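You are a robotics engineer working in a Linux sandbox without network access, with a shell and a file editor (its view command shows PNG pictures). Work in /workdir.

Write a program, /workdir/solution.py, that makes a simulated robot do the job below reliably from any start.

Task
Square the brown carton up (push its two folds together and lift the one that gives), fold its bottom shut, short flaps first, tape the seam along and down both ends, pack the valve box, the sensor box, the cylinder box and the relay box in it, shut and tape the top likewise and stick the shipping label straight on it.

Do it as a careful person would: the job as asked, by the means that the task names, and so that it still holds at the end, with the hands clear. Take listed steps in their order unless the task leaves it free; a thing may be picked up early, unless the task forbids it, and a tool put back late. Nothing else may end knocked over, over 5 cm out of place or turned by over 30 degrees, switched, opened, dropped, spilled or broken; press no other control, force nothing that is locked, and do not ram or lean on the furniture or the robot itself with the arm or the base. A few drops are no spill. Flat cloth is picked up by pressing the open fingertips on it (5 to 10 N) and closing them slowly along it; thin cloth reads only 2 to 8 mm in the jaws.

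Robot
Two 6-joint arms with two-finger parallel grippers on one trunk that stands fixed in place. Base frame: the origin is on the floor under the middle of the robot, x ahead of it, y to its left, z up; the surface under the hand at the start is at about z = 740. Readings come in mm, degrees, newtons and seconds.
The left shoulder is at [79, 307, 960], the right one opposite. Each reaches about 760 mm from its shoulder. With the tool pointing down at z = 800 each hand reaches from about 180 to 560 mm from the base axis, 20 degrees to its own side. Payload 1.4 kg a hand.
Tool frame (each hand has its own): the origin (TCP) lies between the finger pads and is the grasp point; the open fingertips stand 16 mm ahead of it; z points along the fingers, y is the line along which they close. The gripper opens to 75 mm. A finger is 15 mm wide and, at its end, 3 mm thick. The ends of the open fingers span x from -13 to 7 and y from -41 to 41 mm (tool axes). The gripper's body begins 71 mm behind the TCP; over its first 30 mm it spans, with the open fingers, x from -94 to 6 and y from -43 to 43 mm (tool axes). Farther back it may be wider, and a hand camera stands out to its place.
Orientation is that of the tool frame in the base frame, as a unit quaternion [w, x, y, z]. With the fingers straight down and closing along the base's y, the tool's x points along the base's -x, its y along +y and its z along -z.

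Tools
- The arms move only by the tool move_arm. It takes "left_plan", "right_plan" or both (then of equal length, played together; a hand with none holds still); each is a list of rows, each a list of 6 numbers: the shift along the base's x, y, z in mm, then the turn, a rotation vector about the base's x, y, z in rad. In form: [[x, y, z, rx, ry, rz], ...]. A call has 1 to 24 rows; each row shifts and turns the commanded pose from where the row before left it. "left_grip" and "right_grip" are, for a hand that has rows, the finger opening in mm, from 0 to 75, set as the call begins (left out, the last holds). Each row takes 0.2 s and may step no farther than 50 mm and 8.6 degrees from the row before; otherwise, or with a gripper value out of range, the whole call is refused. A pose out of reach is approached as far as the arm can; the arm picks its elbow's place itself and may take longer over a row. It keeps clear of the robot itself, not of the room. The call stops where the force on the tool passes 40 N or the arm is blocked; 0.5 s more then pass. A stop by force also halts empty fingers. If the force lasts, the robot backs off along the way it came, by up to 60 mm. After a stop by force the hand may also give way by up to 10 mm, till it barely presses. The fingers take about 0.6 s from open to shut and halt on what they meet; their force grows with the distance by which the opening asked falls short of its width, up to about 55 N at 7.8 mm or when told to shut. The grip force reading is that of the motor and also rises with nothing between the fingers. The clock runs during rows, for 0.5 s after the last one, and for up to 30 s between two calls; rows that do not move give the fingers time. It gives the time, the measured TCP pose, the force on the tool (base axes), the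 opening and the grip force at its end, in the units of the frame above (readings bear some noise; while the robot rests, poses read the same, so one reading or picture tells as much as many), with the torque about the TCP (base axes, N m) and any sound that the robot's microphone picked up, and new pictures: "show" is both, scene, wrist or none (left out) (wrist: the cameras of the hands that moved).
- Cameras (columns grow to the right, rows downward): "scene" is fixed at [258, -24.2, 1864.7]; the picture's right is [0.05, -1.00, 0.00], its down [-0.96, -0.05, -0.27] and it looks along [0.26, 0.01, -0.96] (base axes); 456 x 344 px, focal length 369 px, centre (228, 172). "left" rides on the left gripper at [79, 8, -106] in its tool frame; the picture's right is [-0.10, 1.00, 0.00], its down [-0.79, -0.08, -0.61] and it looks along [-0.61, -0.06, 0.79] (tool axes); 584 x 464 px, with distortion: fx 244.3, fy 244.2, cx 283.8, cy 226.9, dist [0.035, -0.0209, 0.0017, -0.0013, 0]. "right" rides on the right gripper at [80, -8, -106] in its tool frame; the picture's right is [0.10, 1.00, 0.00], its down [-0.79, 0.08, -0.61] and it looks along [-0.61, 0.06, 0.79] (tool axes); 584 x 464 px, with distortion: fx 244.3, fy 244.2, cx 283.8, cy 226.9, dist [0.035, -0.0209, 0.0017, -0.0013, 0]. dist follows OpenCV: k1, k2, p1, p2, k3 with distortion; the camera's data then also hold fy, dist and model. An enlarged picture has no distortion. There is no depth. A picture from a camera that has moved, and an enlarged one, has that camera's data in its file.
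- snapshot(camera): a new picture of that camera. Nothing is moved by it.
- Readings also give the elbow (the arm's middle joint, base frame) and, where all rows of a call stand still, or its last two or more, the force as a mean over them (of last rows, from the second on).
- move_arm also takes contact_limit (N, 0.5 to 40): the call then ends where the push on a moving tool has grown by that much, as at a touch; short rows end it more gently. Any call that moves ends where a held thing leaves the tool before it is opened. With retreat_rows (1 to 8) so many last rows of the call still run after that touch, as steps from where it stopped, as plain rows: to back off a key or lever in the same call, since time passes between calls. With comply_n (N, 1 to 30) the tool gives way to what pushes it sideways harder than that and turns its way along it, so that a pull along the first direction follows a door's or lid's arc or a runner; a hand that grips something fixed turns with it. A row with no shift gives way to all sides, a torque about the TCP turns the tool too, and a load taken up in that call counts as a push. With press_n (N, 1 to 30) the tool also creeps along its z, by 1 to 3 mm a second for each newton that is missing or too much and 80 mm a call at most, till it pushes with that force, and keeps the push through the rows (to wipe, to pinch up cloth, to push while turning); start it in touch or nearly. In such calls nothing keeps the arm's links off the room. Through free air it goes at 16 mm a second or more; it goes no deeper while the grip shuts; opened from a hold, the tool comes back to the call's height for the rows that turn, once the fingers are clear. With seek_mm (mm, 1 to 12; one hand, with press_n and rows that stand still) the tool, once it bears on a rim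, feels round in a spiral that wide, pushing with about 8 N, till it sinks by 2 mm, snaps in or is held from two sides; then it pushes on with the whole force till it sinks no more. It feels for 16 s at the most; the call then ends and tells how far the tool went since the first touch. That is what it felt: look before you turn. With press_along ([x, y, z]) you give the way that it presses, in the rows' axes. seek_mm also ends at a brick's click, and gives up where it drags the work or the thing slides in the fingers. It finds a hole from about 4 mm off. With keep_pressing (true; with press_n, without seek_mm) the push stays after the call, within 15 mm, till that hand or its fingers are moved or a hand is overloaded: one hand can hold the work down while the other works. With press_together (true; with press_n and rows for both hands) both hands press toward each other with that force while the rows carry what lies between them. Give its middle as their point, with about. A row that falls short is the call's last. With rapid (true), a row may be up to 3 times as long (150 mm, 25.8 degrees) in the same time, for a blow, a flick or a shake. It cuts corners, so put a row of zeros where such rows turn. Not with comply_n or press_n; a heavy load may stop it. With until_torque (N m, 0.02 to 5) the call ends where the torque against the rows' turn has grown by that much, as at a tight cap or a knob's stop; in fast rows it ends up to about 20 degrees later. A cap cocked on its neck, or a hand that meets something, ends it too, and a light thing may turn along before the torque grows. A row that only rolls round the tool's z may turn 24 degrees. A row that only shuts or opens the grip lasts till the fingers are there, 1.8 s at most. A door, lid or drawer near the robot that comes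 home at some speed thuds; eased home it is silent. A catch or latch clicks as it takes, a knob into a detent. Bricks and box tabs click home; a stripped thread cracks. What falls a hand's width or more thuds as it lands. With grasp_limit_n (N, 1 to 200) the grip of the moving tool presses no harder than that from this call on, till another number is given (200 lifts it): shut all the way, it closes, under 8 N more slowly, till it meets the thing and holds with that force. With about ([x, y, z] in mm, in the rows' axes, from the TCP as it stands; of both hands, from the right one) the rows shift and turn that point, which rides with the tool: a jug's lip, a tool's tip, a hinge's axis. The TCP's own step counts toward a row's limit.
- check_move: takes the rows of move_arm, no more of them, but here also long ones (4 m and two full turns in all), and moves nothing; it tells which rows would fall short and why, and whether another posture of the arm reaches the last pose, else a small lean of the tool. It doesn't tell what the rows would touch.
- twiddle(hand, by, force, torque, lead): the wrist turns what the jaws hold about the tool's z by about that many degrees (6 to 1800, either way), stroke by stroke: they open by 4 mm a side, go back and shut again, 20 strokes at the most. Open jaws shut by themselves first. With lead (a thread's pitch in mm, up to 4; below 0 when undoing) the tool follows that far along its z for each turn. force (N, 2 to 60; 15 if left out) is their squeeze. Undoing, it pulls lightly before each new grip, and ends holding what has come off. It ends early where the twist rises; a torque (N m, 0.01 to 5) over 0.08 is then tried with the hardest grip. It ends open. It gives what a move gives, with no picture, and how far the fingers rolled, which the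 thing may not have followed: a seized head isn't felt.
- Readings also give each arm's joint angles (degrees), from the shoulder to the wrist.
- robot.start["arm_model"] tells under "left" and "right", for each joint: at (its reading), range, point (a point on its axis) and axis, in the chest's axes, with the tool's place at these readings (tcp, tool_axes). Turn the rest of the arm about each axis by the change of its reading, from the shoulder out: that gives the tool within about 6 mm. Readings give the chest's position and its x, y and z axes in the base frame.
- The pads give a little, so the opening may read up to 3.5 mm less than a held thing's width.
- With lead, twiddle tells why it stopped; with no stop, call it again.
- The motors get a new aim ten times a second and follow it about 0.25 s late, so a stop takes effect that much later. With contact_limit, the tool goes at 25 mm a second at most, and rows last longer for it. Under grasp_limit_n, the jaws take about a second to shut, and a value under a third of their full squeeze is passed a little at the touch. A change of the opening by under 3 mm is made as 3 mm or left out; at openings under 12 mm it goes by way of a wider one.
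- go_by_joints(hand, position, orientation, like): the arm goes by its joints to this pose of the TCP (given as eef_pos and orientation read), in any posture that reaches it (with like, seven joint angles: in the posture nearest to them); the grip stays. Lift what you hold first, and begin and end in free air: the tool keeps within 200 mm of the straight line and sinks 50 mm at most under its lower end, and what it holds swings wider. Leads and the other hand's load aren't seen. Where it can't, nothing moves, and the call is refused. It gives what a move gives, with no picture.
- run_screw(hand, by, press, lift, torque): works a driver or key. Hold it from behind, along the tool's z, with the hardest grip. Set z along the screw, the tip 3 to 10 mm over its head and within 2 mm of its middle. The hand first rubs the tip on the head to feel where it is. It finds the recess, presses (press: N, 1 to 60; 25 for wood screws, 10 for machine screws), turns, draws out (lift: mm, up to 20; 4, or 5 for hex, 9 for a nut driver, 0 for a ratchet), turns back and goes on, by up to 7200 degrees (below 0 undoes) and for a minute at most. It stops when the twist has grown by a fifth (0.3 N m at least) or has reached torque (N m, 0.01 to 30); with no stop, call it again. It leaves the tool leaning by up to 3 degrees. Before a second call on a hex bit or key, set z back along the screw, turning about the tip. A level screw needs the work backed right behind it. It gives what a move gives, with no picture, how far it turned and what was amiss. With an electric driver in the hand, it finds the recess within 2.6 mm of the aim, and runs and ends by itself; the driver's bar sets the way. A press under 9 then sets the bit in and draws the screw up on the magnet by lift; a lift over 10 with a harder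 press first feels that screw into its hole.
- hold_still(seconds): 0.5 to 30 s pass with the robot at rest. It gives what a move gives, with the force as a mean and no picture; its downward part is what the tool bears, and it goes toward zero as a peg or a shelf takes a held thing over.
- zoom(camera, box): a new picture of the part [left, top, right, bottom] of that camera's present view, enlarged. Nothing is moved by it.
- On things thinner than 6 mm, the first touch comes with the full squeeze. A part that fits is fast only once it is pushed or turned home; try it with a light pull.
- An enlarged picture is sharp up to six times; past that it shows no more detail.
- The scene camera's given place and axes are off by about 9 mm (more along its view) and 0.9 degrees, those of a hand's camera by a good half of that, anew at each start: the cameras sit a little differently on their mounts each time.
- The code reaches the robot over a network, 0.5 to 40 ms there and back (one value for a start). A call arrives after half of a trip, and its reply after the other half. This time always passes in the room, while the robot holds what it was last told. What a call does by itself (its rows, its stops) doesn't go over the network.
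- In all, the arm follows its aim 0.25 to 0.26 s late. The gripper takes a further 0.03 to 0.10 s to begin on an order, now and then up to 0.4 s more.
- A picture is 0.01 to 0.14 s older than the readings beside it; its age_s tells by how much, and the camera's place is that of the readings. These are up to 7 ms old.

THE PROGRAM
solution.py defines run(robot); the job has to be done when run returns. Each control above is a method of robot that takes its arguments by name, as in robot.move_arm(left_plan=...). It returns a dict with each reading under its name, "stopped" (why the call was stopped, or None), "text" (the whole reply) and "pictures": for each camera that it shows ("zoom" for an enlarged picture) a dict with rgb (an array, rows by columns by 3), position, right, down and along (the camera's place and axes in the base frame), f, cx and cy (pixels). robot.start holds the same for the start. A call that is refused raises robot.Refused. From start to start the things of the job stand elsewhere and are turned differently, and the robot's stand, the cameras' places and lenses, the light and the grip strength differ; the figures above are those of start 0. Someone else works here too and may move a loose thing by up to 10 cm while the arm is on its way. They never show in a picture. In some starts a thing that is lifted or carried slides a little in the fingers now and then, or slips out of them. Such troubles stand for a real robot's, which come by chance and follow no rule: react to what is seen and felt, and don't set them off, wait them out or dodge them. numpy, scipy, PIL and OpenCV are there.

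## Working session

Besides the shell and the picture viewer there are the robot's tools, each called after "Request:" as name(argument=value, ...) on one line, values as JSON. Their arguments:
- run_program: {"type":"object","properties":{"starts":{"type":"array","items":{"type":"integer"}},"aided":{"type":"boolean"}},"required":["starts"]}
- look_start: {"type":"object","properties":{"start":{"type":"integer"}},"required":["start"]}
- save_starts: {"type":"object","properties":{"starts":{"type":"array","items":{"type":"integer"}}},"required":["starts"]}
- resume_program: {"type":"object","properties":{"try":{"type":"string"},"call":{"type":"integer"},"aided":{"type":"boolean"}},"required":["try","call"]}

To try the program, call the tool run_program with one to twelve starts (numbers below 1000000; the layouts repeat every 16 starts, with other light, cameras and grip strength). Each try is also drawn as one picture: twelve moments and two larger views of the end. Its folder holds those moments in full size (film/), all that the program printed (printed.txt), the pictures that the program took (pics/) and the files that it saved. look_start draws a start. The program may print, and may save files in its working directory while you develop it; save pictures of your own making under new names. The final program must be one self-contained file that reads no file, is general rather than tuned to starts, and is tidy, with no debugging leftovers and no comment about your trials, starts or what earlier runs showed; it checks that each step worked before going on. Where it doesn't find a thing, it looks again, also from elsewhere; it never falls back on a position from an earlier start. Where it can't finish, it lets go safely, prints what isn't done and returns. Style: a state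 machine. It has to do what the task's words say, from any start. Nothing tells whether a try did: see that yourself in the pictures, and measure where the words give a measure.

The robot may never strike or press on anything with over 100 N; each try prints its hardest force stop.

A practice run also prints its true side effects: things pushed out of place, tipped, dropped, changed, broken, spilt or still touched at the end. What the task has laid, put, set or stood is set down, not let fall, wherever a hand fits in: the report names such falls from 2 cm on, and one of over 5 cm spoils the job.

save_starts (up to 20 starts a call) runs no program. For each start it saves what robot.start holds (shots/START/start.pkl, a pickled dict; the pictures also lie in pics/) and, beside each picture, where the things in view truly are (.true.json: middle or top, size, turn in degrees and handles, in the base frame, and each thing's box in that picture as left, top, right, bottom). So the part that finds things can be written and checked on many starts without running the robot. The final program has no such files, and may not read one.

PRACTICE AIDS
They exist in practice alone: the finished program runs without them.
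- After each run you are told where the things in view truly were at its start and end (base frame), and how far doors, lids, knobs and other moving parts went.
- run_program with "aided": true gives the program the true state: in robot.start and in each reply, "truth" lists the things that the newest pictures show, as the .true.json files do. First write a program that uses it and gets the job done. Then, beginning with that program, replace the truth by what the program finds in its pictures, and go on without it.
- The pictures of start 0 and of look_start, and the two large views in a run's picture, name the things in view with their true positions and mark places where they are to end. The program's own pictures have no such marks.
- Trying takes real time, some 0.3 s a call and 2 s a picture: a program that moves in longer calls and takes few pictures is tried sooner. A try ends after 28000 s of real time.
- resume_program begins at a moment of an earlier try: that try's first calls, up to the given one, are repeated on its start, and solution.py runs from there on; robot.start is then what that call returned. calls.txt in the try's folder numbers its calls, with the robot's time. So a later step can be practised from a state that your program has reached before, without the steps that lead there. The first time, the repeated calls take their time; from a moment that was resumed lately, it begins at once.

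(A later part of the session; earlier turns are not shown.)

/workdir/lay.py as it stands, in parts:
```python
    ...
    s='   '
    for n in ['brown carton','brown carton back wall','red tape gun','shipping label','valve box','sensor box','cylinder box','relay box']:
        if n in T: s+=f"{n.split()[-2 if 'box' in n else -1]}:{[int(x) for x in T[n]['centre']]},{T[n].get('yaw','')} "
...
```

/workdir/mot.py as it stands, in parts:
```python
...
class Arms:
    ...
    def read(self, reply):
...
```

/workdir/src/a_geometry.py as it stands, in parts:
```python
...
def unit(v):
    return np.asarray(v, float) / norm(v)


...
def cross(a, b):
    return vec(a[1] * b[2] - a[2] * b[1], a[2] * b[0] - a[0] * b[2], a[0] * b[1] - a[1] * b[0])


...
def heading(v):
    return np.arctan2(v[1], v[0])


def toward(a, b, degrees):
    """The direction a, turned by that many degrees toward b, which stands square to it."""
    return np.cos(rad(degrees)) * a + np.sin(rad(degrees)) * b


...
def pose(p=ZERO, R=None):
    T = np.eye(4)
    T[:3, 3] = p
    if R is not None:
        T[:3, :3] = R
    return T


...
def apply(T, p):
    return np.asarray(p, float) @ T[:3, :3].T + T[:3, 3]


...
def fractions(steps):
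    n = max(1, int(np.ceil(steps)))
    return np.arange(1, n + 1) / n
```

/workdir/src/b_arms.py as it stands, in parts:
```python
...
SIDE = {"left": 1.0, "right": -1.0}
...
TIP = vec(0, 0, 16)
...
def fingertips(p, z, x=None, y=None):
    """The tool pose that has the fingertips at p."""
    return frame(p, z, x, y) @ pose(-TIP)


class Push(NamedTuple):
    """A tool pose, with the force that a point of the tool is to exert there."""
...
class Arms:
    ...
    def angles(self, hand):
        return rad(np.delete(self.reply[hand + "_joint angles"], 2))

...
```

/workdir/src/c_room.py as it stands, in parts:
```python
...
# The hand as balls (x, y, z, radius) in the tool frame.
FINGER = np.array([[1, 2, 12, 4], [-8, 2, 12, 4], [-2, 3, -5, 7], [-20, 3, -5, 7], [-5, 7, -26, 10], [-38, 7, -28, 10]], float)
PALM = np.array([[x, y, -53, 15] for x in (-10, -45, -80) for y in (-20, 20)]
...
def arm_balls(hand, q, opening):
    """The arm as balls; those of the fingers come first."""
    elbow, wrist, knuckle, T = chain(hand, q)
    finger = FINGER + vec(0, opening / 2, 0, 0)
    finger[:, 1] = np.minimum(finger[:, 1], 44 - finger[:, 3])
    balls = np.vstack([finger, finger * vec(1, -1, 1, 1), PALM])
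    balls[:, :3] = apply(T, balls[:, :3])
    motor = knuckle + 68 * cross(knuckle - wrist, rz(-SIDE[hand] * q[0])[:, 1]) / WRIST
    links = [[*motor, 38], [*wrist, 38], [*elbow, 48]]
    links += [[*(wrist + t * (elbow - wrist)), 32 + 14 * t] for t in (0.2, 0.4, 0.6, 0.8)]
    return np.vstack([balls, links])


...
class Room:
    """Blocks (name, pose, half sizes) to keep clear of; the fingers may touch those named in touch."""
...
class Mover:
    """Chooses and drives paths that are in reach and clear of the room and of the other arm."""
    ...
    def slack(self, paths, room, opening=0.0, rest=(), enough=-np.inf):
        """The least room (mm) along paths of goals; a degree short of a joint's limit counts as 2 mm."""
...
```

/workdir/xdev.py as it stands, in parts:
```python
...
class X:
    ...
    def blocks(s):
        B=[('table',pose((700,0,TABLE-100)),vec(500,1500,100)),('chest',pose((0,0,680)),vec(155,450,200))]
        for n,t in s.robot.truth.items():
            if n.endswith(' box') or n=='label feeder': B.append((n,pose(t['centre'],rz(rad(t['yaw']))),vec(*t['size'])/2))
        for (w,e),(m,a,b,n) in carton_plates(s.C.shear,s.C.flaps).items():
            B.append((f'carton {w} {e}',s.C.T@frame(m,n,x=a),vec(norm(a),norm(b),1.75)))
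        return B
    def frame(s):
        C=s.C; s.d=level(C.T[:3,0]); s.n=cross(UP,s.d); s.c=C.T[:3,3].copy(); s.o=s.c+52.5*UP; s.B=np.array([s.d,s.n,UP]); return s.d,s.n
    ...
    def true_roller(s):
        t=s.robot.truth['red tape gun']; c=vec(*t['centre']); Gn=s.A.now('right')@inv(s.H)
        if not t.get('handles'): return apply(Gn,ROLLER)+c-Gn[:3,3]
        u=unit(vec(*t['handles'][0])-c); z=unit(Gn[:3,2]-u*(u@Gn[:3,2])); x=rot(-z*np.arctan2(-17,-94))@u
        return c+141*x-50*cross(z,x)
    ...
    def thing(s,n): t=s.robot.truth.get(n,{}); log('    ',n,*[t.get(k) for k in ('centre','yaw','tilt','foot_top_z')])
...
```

View /workdir/v/a.png

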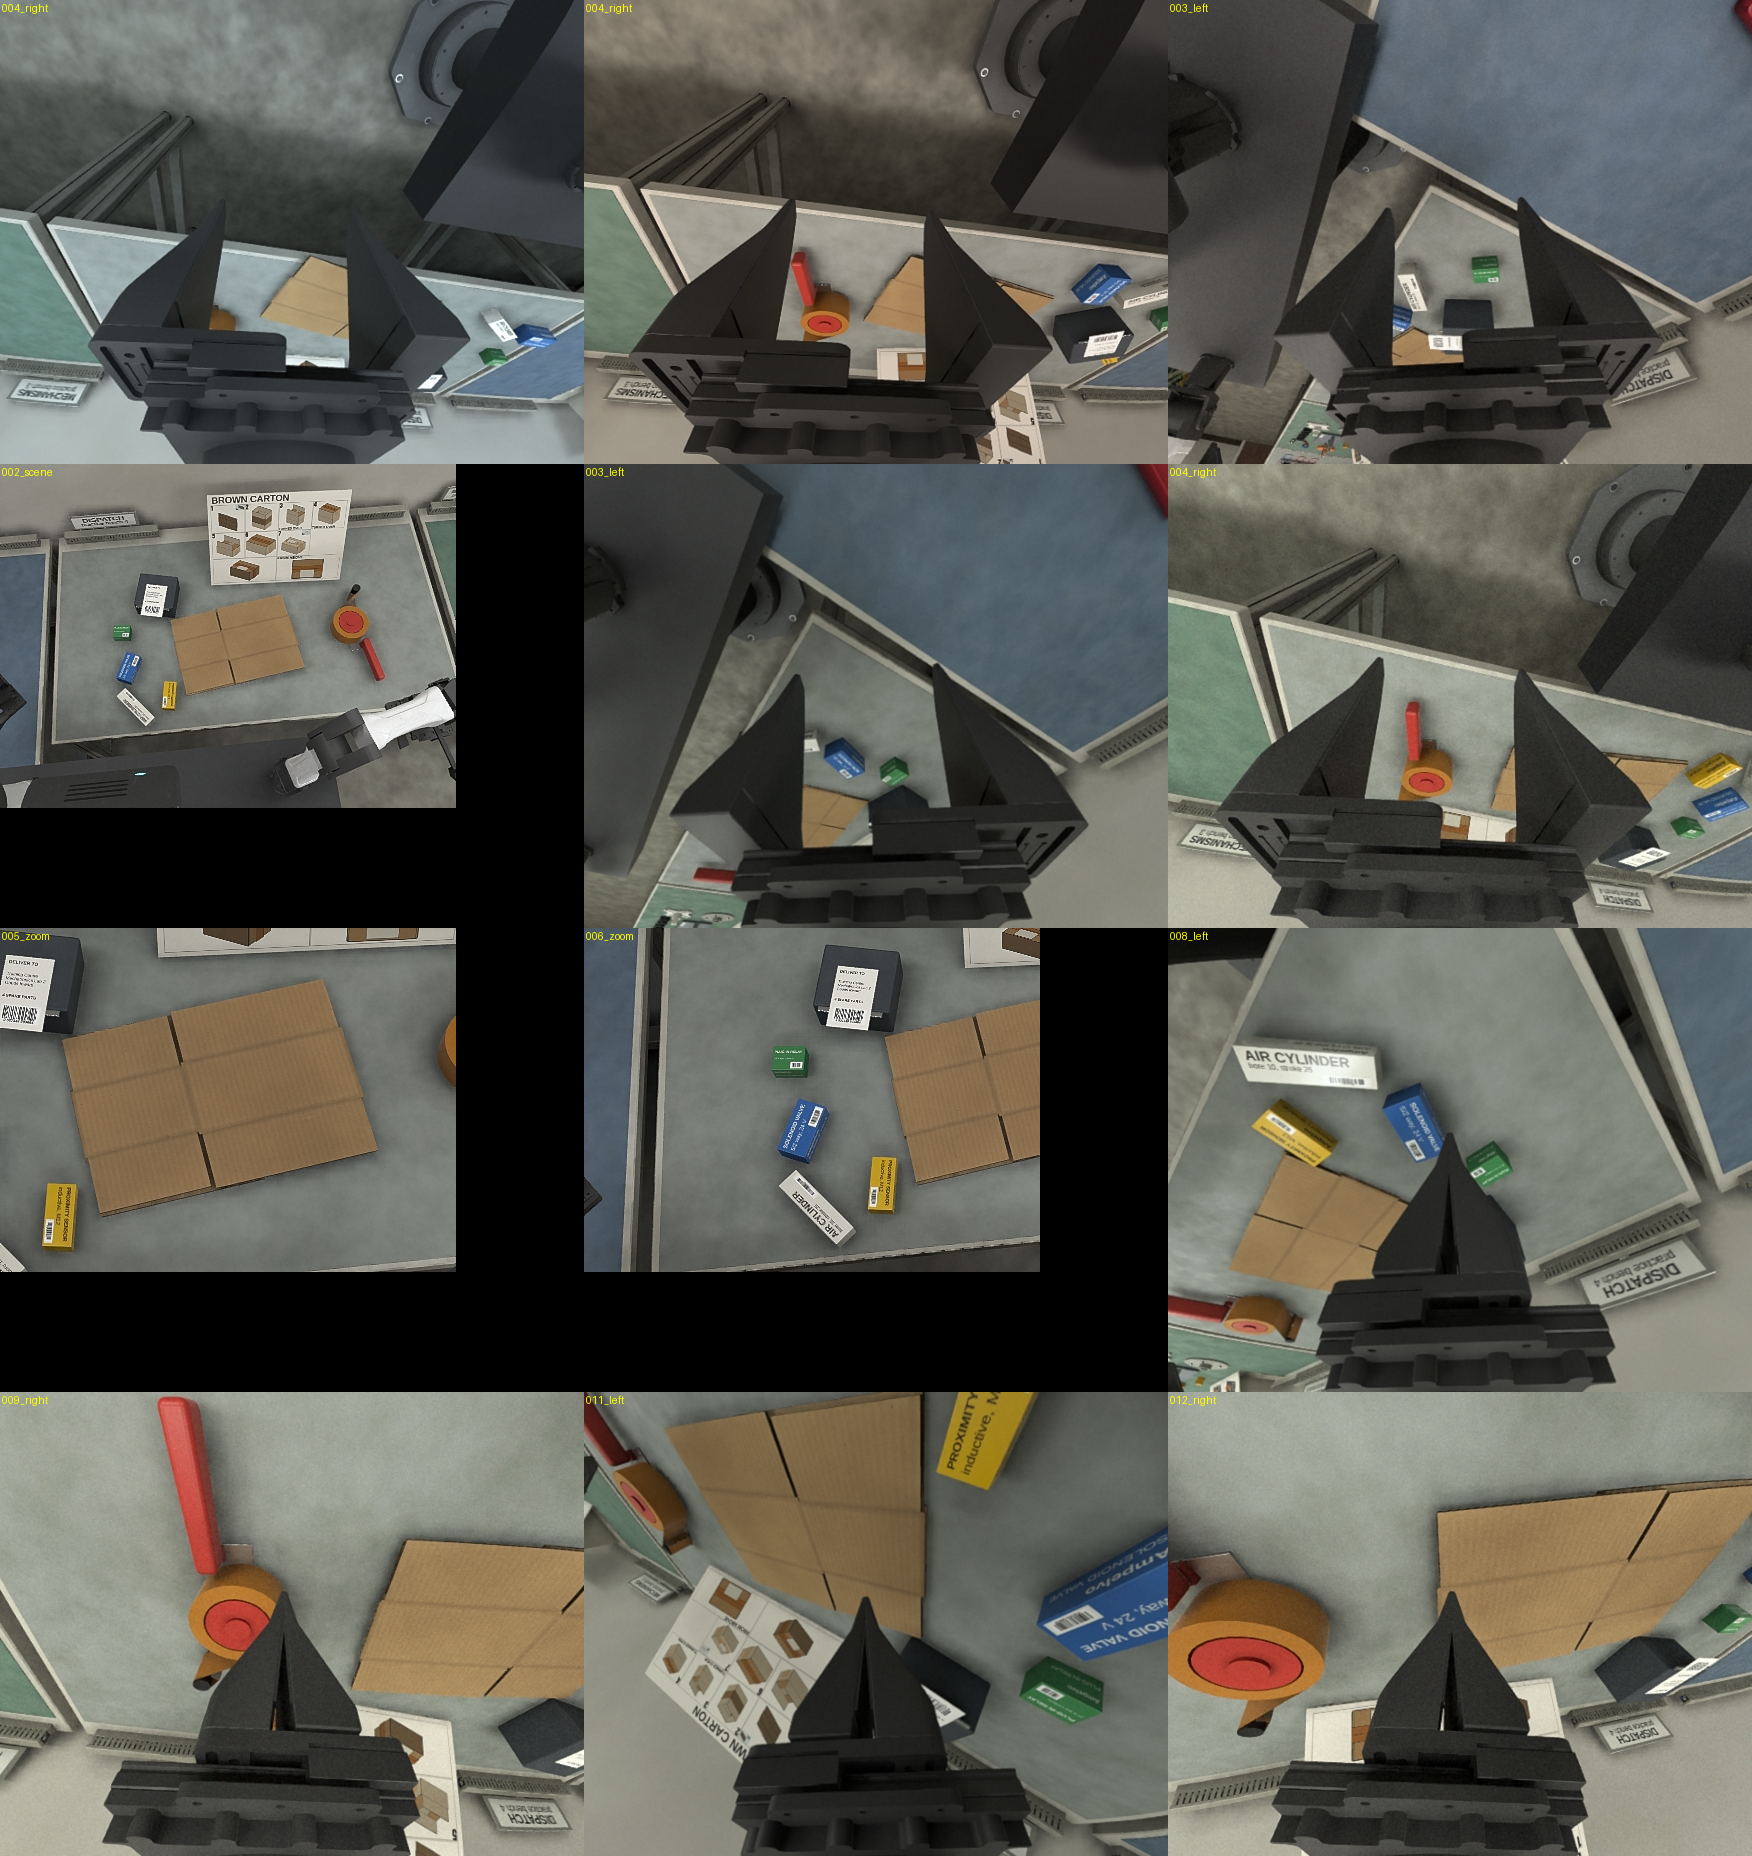

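```bash
cd /workdir; python3 - <<'E'
import pickle,cv2,numpy as np,glob
for s in (7,12):
  rec,T=pickle.load(open(f'runs/049_start{s}/rec.pkl','rb'))
  for r in rec:
    if r['tag']=='park' and r['camera'] in('scene','right'):
        p=r['pic']; im=cv2.imdecode(p['rgb'],1).astype(float)+5
        m=((im[...,0]>2.2*im[...,2])&(im[...,0]>1.25*im[...,1])&(im[...,2]<.7*im[...,1])).astype('u1'); n,l,st,c=cv2.connectedComponentsWithStats(m)
        for k in range(1,n):
            if st[k,4]>80:
                v,u=np.nonzero(l==k)
                d=np.array(p['along'])+np.outer((u-p['cx'])/p['f'],p['right'])+np.outer((v-p['cy'])/p['f'],p['down']); P=p['position']+d*((775-p['position'][2])/d[:,2:])
                if P[:,1].mean()<-500: print(s,r['camera'],P.min(0).round(),P.max(0).round())
        if s==7 and r['camera']=='scene': cv2.imwrite('v/a.png',cv2.resize(cv2.imdecode(p['rgb'],1)[...,::-1],None,fx=1.5,fy=1.5)); print({k:v for k,v in p.items() if k!='rgb'})
E
```

```text
7 scene [ 829. -631.  775.] [ 853. -539.  775.]
7 scene [ 620. -671.  775.] [ 703. -634.  775.]
{'position': array([ 429.1, -765.9, 1722. ]), 'right': array([ 0.9505, -0.3107,  0.    ]), 'down': array([-0.263 , -0.8044, -0.5327]), 'along': array([ 0.1655,  0.5063, -0.8463]), 'f': 429.7, 'cx': 228.0, 'cy': 172.0, 'age_s': 0.113}
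7 right [ 515. -683.  775.] [ 584. -634.  775.]
12 scene [ 509. -688.  775.] [ 695. -560.  775.]
12 right [ 442. -671.  775.] [ 648. -563.  775.]
```

View /workdir/v/a.png

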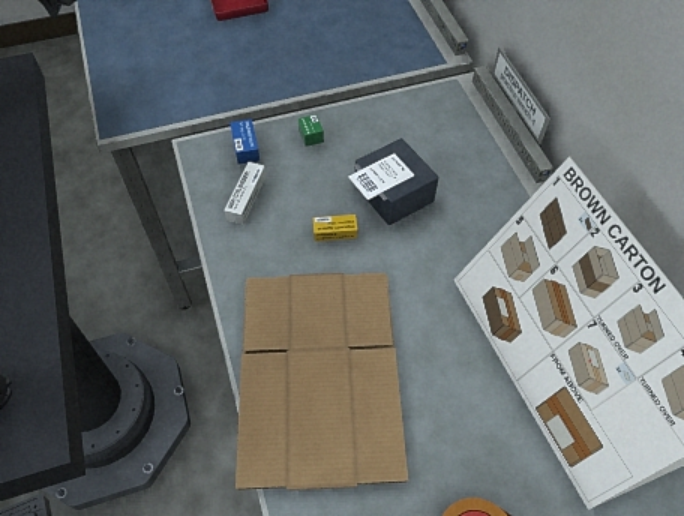

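```bash
cd /workdir; python3 - <<'E'
s=open('src/c_room.py').read()
a=s.index('FINGER = '); b=s.index('SWEEP')
s=s[:a]+'''FINGER = np.array([[2, 1, 12, 4], [-7, 1, 12, 4], [0, 1, -5, 6], [-20, 1, -5, 6], [-3, 4, -26, 9], [-38, 4, -28, 9]]
                  + [[x, 7, -56, 14] for x in (-8, -45, -80)], float)
PALM = np.array([[x, y, -80, 15] for x in (-8, -44, -80) for y in (-29, 29)]
                + [[-44, 0, -105, 30], [-44, 0, -135, 30], [-44, 0, -166, 33],
                   [12, 0, -124, 8], [32, 0, -124, 8], [54, 0, -124, 8], [86, 0, -121, 19]], float)
'''+s[b:]
s=s.replace("    finger[:, 1] = np.minimum(finger[:, 1], 44 - finger[:, 3])\n","")
open('src/c_room.py','w').write(s)
E
cat > src/d_things.py <<'E'
from c_room import *
# ---------------------------------------------------------------- the things

HALF_LENGTH, HALF_WIDTH, HALF_HEIGHT, BOARD, FLAP = 110.0, 75.0, 52.4, 3.4, 76.2
HINGE = {"left": 47.2, "right": 47.2, "front": 50.6, "back": 50.6}
TOP, BOTTOM = 1, -1
FLAPS = list(itertools.product(HINGE, (TOP, BOTTOM)))
BOXES = {"valve box": ("blue", 85, 45, 36), "cylinder box": ("white", 125, 34, 32),
         "sensor box": ("yellow", 80, 36, 28), "relay box": ("green", 50, 40, 34)}
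ROLLER, ROLLER_RADIUS = vec(141, -50, 0), 12.5
LABEL = vec(52, 32, 0.2)


class Part(NamedTuple):
    """A block, or a drum round its z."""
    name: str
    colour: str
    pose: np.ndarray
    half: np.ndarray
    drum: bool = False


class Thing:
    """What is known of a thing: its pose, and the angles of its moving parts."""
    name = ""

    def __init__(self, T=None):
        self.T, self.angles = T, np.zeros(0)

    @property
    def p(self):
        return self.T[:3, 3]

    @property
    def yaw(self):
        return heading(self.T[:3, 0])

    def parts(self):
        raise NotImplementedError

    def blocks(self, T=None):
        return [(f"{self.name} {part.name}", (self.T if T is None else T) @ part.pose, part.half) for part in self.parts()]

    def balls(self):
        found = []
        for part in self.parts():
            radius = max(part.half.min(), 12)
            rows = [np.linspace(-1, 1, len(fractions(h / radius - 0.2))) * max(h - radius, 0) for h in part.half]
            found += [[*apply(part.pose, p), 1.15 * radius] for p in itertools.product(*rows)]
        return np.array(found)


class Carton(Thing):
    """x runs to the left wall, y to the back wall, z to the top; the angles are the walls' and then the flaps'."""
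    name = "carton"

    def __init__(self, T=None):
        super().__init__(T)
        self.angles = rad([2.0] + [0.0] * len(FLAPS))

    @property
    def squareness(self):
        return deg(self.angles[0])

    @property
    def quarters(self):
        """How it is rolled: 0 upright, 1 on its front wall, 2 bottom up, 3 on its back wall."""
        return round(np.arctan2(self.T[2, 1], self.T[2, 2]) / (np.pi / 2)) % 4

    def flap(self, wall, end):
        return deg(self.angles[1 + FLAPS.index((wall, end))])

    def set_flaps(self, walls, end, degrees):
        self.angles[[1 + FLAPS.index((wall, end)) for wall in walls]] = rad(degrees)

    def parts(self):
        c, s = np.cos(self.angles[0]), np.sin(self.angles[0])
        walls = {"left": (HALF_LENGTH * AHEAD, vec(s, c, 0), HALF_WIDTH), "right": (-HALF_LENGTH * AHEAD, vec(-s, -c, 0), HALF_WIDTH),
                 "front": (HALF_WIDTH * vec(c, -s, 0), -LEFTWARD, HALF_LENGTH), "back": (HALF_WIDTH * vec(-c, s, 0), LEFTWARD, HALF_LENGTH)}
        parts = []
        for wall, (middle, out, half) in walls.items():
            plate = pose(middle + out * BOARD / 2, np.column_stack([cross(UP, out), UP, out]))
            parts.append(Part(f"{wall} wall", "brown", plate, vec(half, HINGE[wall], BOARD / 2)))
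            for end in (TOP, BOTTOM):
                R = rx(-end * rad(self.flap(wall, end)))
                swung = pose(end * (HINGE[wall] * LEFTWARD + FLAP / 2 * R[:, 1]), R)
                parts.append(Part(f"{wall} flap {end}", "brown", plate @ swung, vec(half - 3, FLAP / 2, BOARD / 2)))
        return parts

    def resting(self, xy, yaw, quarters, lift=0.0):
        """Its pose there, so rolled, with its lowest edge that far over the table."""
        roll = quarters * np.pi / 2
        depth = max(HALF_HEIGHT * np.cos(roll), -(HINGE["front"] + FLAP) * np.cos(roll))
        depth += (HALF_WIDTH * np.sin(self.angles[0]) + BOARD) * abs(np.sin(roll))
        return pose(vec(xy[0], xy[1], TABLE + depth + lift), rz(yaw) @ rx(roll))

    def lid(self):
        """The work frame in the middle of its upper end."""
        return pose(self.p + HALF_HEIGHT * UP, rz(self.yaw))

    def fold(self):
        """The work frame on the table under its left fold, while it lies on its front wall."""
        p = self.p + (HALF_LENGTH + HALF_WIDTH * np.cos(self.angles[0])) * self.T[:3, 0]
        return pose(vec(p[0], p[1], TABLE), rz(self.yaw))


class Box(Thing):
    squeeze, weight = 25, 0.9

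    def __init__(self, name, T=None):
        super().__init__(T)
        self.name, self.colour, self.half = name, BOXES[name][0], vec(*BOXES[name][1:]) / 2

    @property
    def width(self):
        return 2 * self.half[1]

    def parts(self):
        return [Part("", self.colour, pose(), self.half)]

    def holds(self):
        """Where the TCP may take it, each with a cost."""
        z = max(self.half[2] - 7, 25 - self.half[2])
        return [(abs(x), vec(x, 0, z)) for x in (0, -20, 20) if abs(x) < self.half[0] - 15]


class Gun(Thing):
    """x runs from the handle to the roller; it lies with z up."""
    name, squeeze, weight, width = "tape gun", 200, 4.2, 24.0

    def parts(self):
        return [Part("roll", "orange", pose(vec(37, 9.5, 0)), vec(53, 53, 24), True),
                Part("hub", "red", pose(vec(37, 9.5, 1)), vec(36, 36, 25), True),
                Part("handle", "red", pose(vec(-90.5, -17, 0)), vec(62.5, 12, 16)),
                Part("roller", "dark", pose(ROLLER), vec(ROLLER_RADIUS, ROLLER_RADIUS, 26), True),
                Part("blade", "", pose(vec(112, -28, 0)), vec(20, 9, 27))]

    def holds(self):
        return [(0, vec(-64, -17, -6)), (8, vec(-85, -17, -6))]


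class Feeder(Thing):
    """x runs from the label's free end to the back."""
    name = "label feeder"

    def parts(self):
        return [Part("", "dark", pose(), vec(59, 60, 37.4))]


class Label(Thing):
    name = "label"

    def parts(self):
        return [Part("", "white", pose(), LABEL)]


class World:
    """The things, the table's near and left edges and the foot of the card at its back."""

    def __init__(self):
        self.carton, self.gun, self.feeder, self.label = Carton(), Gun(), Feeder(), Label()
        self.boxes = [Box(name) for name in BOXES]
        self.near, self.left, self.card = 0.0, 0.0, None
        self.carried = []

    def things(self):
        return [t for t in (self.carton, self.gun, self.feeder, self.label, *self.boxes) if t.T is not None]

    def blocks(self):
        blocks = [("table", pose(vec(700, 0, TABLE - 100)), vec(520, 1500, 100)), ("chest", pose(vec(0, 0, 680)), vec(155, 450, 200))]
        if self.card is not None:
            blocks.append(("board", self.card @ pose(R=ry(rad(15))) @ pose(vec(50, 0, 200)), vec(50, 240, 200)))
        return blocks + [block for thing in self.things() if thing not in self.carried for block in thing.blocks()]
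E
cat > src/e_strokes.py <<'E'
from d_things import *
# ---------------------------------------------------------------- strokes
# They are given in a work frame: x along the carton to its left end, y toward the robot, z up.

ALONG, NEAR = AHEAD, LEFTWARD
END = HALF_LENGTH + BOARD


def placed(W, ways):
    return {h: [Push(W @ g.pose, W[:3, :3] @ g.force, g.at) for g in map(as_push, way)] for h, way in ways.items()}


def choices(*axes):
    """Every mix of the axes' values, led by a cost that grows with the place of each value in its axis."""
    return [(4.0 * sum(k for k, _ in mix), *(value for _, value in mix)) for mix in itertools.product(*map(enumerate, axes))]


def pointing(lean, azimuth):
    """The direction that leans from straight down toward that azimuth."""
    return toward(-UP, toward(ALONG, NEAR, azimuth), lean)


def touching(p, into, z, x, newtons=0.0):
    """The shut fingertips pressing at p on a face."""
    R = frame(ZERO, z, x)[:3, :3]
    bulge = 8.5 * abs(R[:, 0] @ into) + 3 * abs(R[:, 1] @ into)
    return Push(pose(p - bulge * into, R) @ pose(vec(1.5, 0, 0) - TIP), newtons * into)


def on_fold(hand, p, lean, away, force=ZERO):
    """The foremost corner of the shut fingertips at p, facing the other hand."""
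    inward = -SIDE[hand] * ALONG
    corner = vec(7, -3 * SIDE[hand], 16)
    T = frame(p, rx(-rad(away)) @ toward(-UP, inward, lean), x=rx(-rad(away)) @ (NEAR + 0.2 * inward))
    return Push(T @ pose(-corner), force, corner)


def squaring(degrees, newtons, aways):
    """Both hands on the folds, with the short walls raised so far."""
    left = vec(0, 0, BOARD)
    right = left - 2 * HALF_LENGTH * ALONG + 2 * HALF_WIDTH * toward(-ALONG, UP, degrees)
    force = newtons * unit(left - right)
    over = np.interp(degrees, (45, 105), (0, 1))
    return {"left": on_fold("left", left + 5 * over * UP, 38 + 20 * over, aways[0], -force[0] * ALONG - 5 * (1 - over) * UP),
            "right": on_fold("right", right, np.interp(degrees, (10, 80), (15, 45)), aways[1], force - 2 * over * UP)}


def in_step(moments):
    return {hand: [moment[hand] for moment in moments] for hand in moments[0]}


def on_flap(out, half, hinge, degrees, radius, newtons, z, x):
    """The shut fingertips on the outside of a flap that is folded in so far."""
    face = toward(out, UP, degrees)
    p = (half + BOARD / 2) * out + (hinge - HALF_HEIGHT) * UP + radius * toward(UP, -out, degrees) + BOARD / 2 * face
    return touching(p, -face, z, x, newtons)


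def short_flap_strokes(lean, azimuth, away):
    def moment(degrees, newtons):
        steeper = lean - 0.14 * max(degrees, 0)
        aims = {"left": (pointing(steeper, azimuth), -toward(ALONG, NEAR, azimuth)), "right": (pointing(steeper - 5, 0) - away * NEAR, NEAR)}
        return {h: on_flap(SIDE[h] * ALONG, HALF_LENGTH, HINGE[h], degrees, 50, newtons, *aims[h]) for h in SIDE}
    return in_step([moment(*m) for m in ((-32, 0), (0, 0), (20, 3), (45, 4), (70, 4), (90, 4), (110, 4.5), (125, 4.5), (90, 0), (55, 0), (20, 0))])


def crease_stroke(wall, lean, across):
    """Down over a folded short flap and its wall with open jaws, then out to the wall."""
    out = SIDE[wall] * ALONG
    return {"right": [fingertips(s * out + across * NEAR + z * UP, pointing(lean, -90), x=NEAR) for s, z in ((100, 45), (100, 0), (103, -42), (109, -42))]}


def long_flap_strokes(lean, azimuth, roll):
    def moment(degrees, newtons):
        aims = {"left": (pointing(52, azimuth), ALONG), "right": (pointing(lean, -70), toward(ALONG, NEAR, roll))}
        return {h: on_flap(-SIDE[h] * NEAR, HALF_WIDTH, HINGE["front"], degrees, 62, newtons, *aims[h]) for h in SIDE}
    return in_step([moment(*m) for m in ((-26, 0), (0, 0), (15, 7), (30, 8), (50, 8), (70, 8), (90, 8), (60, 0), (20, 0))])


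def holding_stroke(lean):
    """The left hand's open fingers shut both long flaps and hold them."""
    return {"left": [touching(vec(62, 0, z), -UP, pointing(lean, 180), ALONG, newtons) for z, newtons in ((72, 0), (32, 6), (0, 16))]}


def steadying_stroke(across, lean, azimuth):
    """The left hand bears on the far flap, beside the gun."""
    z = pointing(lean, azimuth)
    return {"left": [touching(vec(62, across, height), -UP, z, -UP, newtons) for height, newtons in ((30, 0), (0, 0), (0, 16))]}


def gun_at(grasp, s, z, slope, along=0.0, up=0.0):
    """The roller over the seam at (s, z), the handle raised by slope, pushing with (along, up); grasp is the gun in the tool frame."""
    gun = frame(vec(s, 0, z), NEAR, x=-toward(ALONG, UP, slope)) @ pose(-ROLLER)
    return Push(gun @ inv(grasp), vec(along, 0, up), apply(grasp, ROLLER))


def gun_stroke(grasp, moments):
    return {"right": [gun_at(grasp, *moment) for moment in moments]}


BY_WALL = END + ROLLER_RADIUS
UP_AND_OVER = [(-BY_WALL - 25, -58, 95), (-BY_WALL, -58, 95, 5, 0), (-BY_WALL, -14, 95, 5, 0), (-BY_WALL, 0, 93, 2.5, 1),
               (-END - 6, 15, 90, 0, 0), (-END + 6, ROLLER_RADIUS, 90, 1, -7), (-14, ROLLER_RADIUS, 85, 0, -7)]
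LEAN_FORWARD = [(0, ROLLER_RADIUS, 36, 0, -7)]
ON_TO_THE_END = [(98, ROLLER_RADIUS, 36, 0, -7)]
DOWN_THE_END = [(END + 2, 9, 36, 0, -6), (BY_WALL - 3, 0, 36, -1.5, -3), (BY_WALL, -14, 36, -4, -2), (BY_WALL, -30, 36, -5, -1), (BY_WALL, -66, 36, -5, 0)]
CUT = [(BY_WALL + 4, -64, 36), (BY_WALL + 4, -84, 48), (BY_WALL + 3, -84, 60, -3, 0)]


def end_press(hand, lean, slope, roll):
    """A hand at the middle of an end wall, seen from the carton's middle; roll is 1 for the camera toward the wall."""
    inward = -SIDE[hand] * ALONG
    corner = vec(7 if roll > 0 else -11, 0, 16)
    return frame(-END * inward, toward(inward, toward(-NEAR, -UP, slope), lean), x=roll * inward) @ pose(-corner)
E
cat > t.py <<'E'
import sys; sys.path.insert(0,'src')
from e_strokes import *
class A:
    def opening(s,h): return 0
w=World(); M=Mover(A(),w.blocks); C=w.carton
def hold(a,x=-64): return frame(vec(x,-17,-6),toward(-UP,AHEAD,a),x=AHEAD)
def ev(W,f,opts,opening=0,**room):
    R=Room(w.blocks(),**room); best=-99
    for c,*o in sorted(opts,key=lambda o:o[0]):
        best=max(best,M.slack(placed(W,f(*o)),R,opening,enough=best))
        if best>=15: break
    return best
ops={'short':lambda W:ev(W,short_flap_strokes,choices((50,58,42),(180,160,200),(.5,.2,.9)),touch=('carton',),ignore=('carton left','carton right')),
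 'creL':lambda W:ev(W,lambda *o:crease_stroke('left',*o),choices((0,8,16),(32,24)),66,ignore=('carton left',)),
 'creR':lambda W:ev(W,lambda *o:crease_stroke('right',*o),choices((0,8,16),(32,24)),66,ignore=('carton right',)),
 'long':lambda W:ev(W,long_flap_strokes,choices((40,48,32),(171,155),(110,130,90)),ignore=('carton',)),
 'hold':lambda W:ev(W,holding_stroke,choices((45,53,37)),40,ignore=('carton',)),
 'steady':lambda W:ev(W,steadying_stroke,choices((-50,),(45,35,52),(130,115,145)),30,ignore=('carton',)),
 'gun15':lambda W:ev(W,lambda:gun_stroke(inv(hold(15)),UP_AND_OVER+LEAN_FORWARD+DOWN_THE_END+CUT),[(0,)],22,ignore=('carton',)),
 'gun25':lambda W:ev(W,lambda:gun_stroke(inv(hold(25)),UP_AND_OVER+LEAN_FORWARD+DOWN_THE_END+CUT),[(0,)],22,ignore=('carton',))}
C.angles[0]=rad(90); print(list(ops))
for q in (2,0):
  for yaw in (115,125,135):
    print('quarters',q,'yaw',yaw)
    for x in (490,450,410):
        row=[]
        for y in (-50,-110,-170,-230):
            C.T=C.resting((x,y),rad(yaw),q); row.append(' '.join(f'{min(f(C.lid()),15):3.0f}' for f in ops.values()))
        print(x,' | '.join(row))
E
time python3 t.py
```

```text
['short', 'creL', 'creR', 'long', 'hold', 'steady', 'gun15', 'gun25']
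quarters 2 yaw 115
490   2   2   7 -49  15   5  15 -30 |   1   7   7 -65  15 -47  15  15 |   1  10   7 -87  15 -63  15  15 | -51  10   7 -99  15 -86  15  15
450  15   7  10  11  15  15  15   5 |   7  10  10  10  15  15  15  15 |   1  10  10 -57  15  12  15  15 |   1  11  10 -85  15 -56  15  15
410  15   8  10  11  15  15  15   2 |  15  10  10  11  15  15  15  15 |   3  12  10  11  15  15  15  15 |   1  12  10 -57  15  15  15  15
quarters 2 yaw 125
490   1   7   3  11  15  15  15  15 |  -0  10   7  10  15  15  15  15 | -47  10   7 -56  15  15  15  15 | -85  10   7 -83  15 -50  15  15
450   1   7   7  11  15  15  15  15 |   1  10   8  11  15  15  15  15 |  -0  10  10  11  15  15  15  15 | -63  12  10 -55  15  15  15  15
410   7  10  10  11  15  15  15  15 |   1  10  10  11  15  15  15  15 |   1  12  10  11  15  15  15  15 | -40  12  10  11  15  15  15  15
quarters 2 yaw 135
490 -59   7 -55  11  15  15  15  15 | -70  10 -44  11  15  15  15  15 | -87  10   2  11  15  15  15   5 | -99  10 -34 -57  15  15  15 -55
450  -0  10   7  11  15  15  15  15 |  -3  10   7  11  15  15  15  15 | -54  12   7  11  15  15  15  15 | -77  12   7  11  15  15  15  14
410   1  10   9  11  15  15  15  15 |  -0  11  10  11  15  15  15  15 |  -3  12  10  11  15  15  15  15 | -74  12  10  11  15  15  15  15
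quarters 0 yaw 115
490  15   7  10  11  15  15  15  15 |   7  10  10 -34  15  15  15  15 |   1  12  10 -65  15 -31  15  15 |   1  12  10 -94  15 -64  15  15
450  15  10  12  11  15  15  15  15 |  15  12  12  11  15  15  15  15 |   7  12  12   9  15  15  15  15 |   1  12  12 -63  15  10  15  15
410  15  12  12  11  15  15  15  15 |  15  12  12  11  15  15  15  15 |  12  12  12  11  15  15  15  15 |   3  12  12   8  15  15  15  15
quarters 0 yaw 125
490   1  10   7  11  15  15  15  15 |   1  12  10  11  15  15  15  15 |  -0  12  10  10  15  15  15  15 | -66  12  10 -62  15  15  15  15
450   7  11  10  11  15  15  15  15 |   1  12  12  11  15  15  15  15 |   1  12  12  11  15  15  15  15 |  -0  12  12  10  15  15  15  15
410  15  12  12  11  15  15   2  11 |   7  12  12  11  15  15   2  11 |   1  12  12  11  15  15   2  11 |  -0  12  12  11  15  15   2  11
quarters 0 yaw 135
490  -3  10   7  11  15  15  15  15 | -50  12   7  11  15  15  15  15 | -67  12  10  11  15  15  15  15 | -90  12  10   8  15  15  15  15
450   1  12  10  11  15  15  15  15 |  -0  12  10  11  15  15  15  15 |  -3  12  12  11  15  15  15  15 | -57  12  12  11  15  15  15  15
410   1  12  12  11  15  15  -3  11 |   1  12  12  11  15  15  -3  11 |  -0  12  12  11  15  15  -3  11 |  -3  12  12  11  15  15  -3  11
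real	0m9.037s
user	0m8.985s
sys	0m0.072s
```

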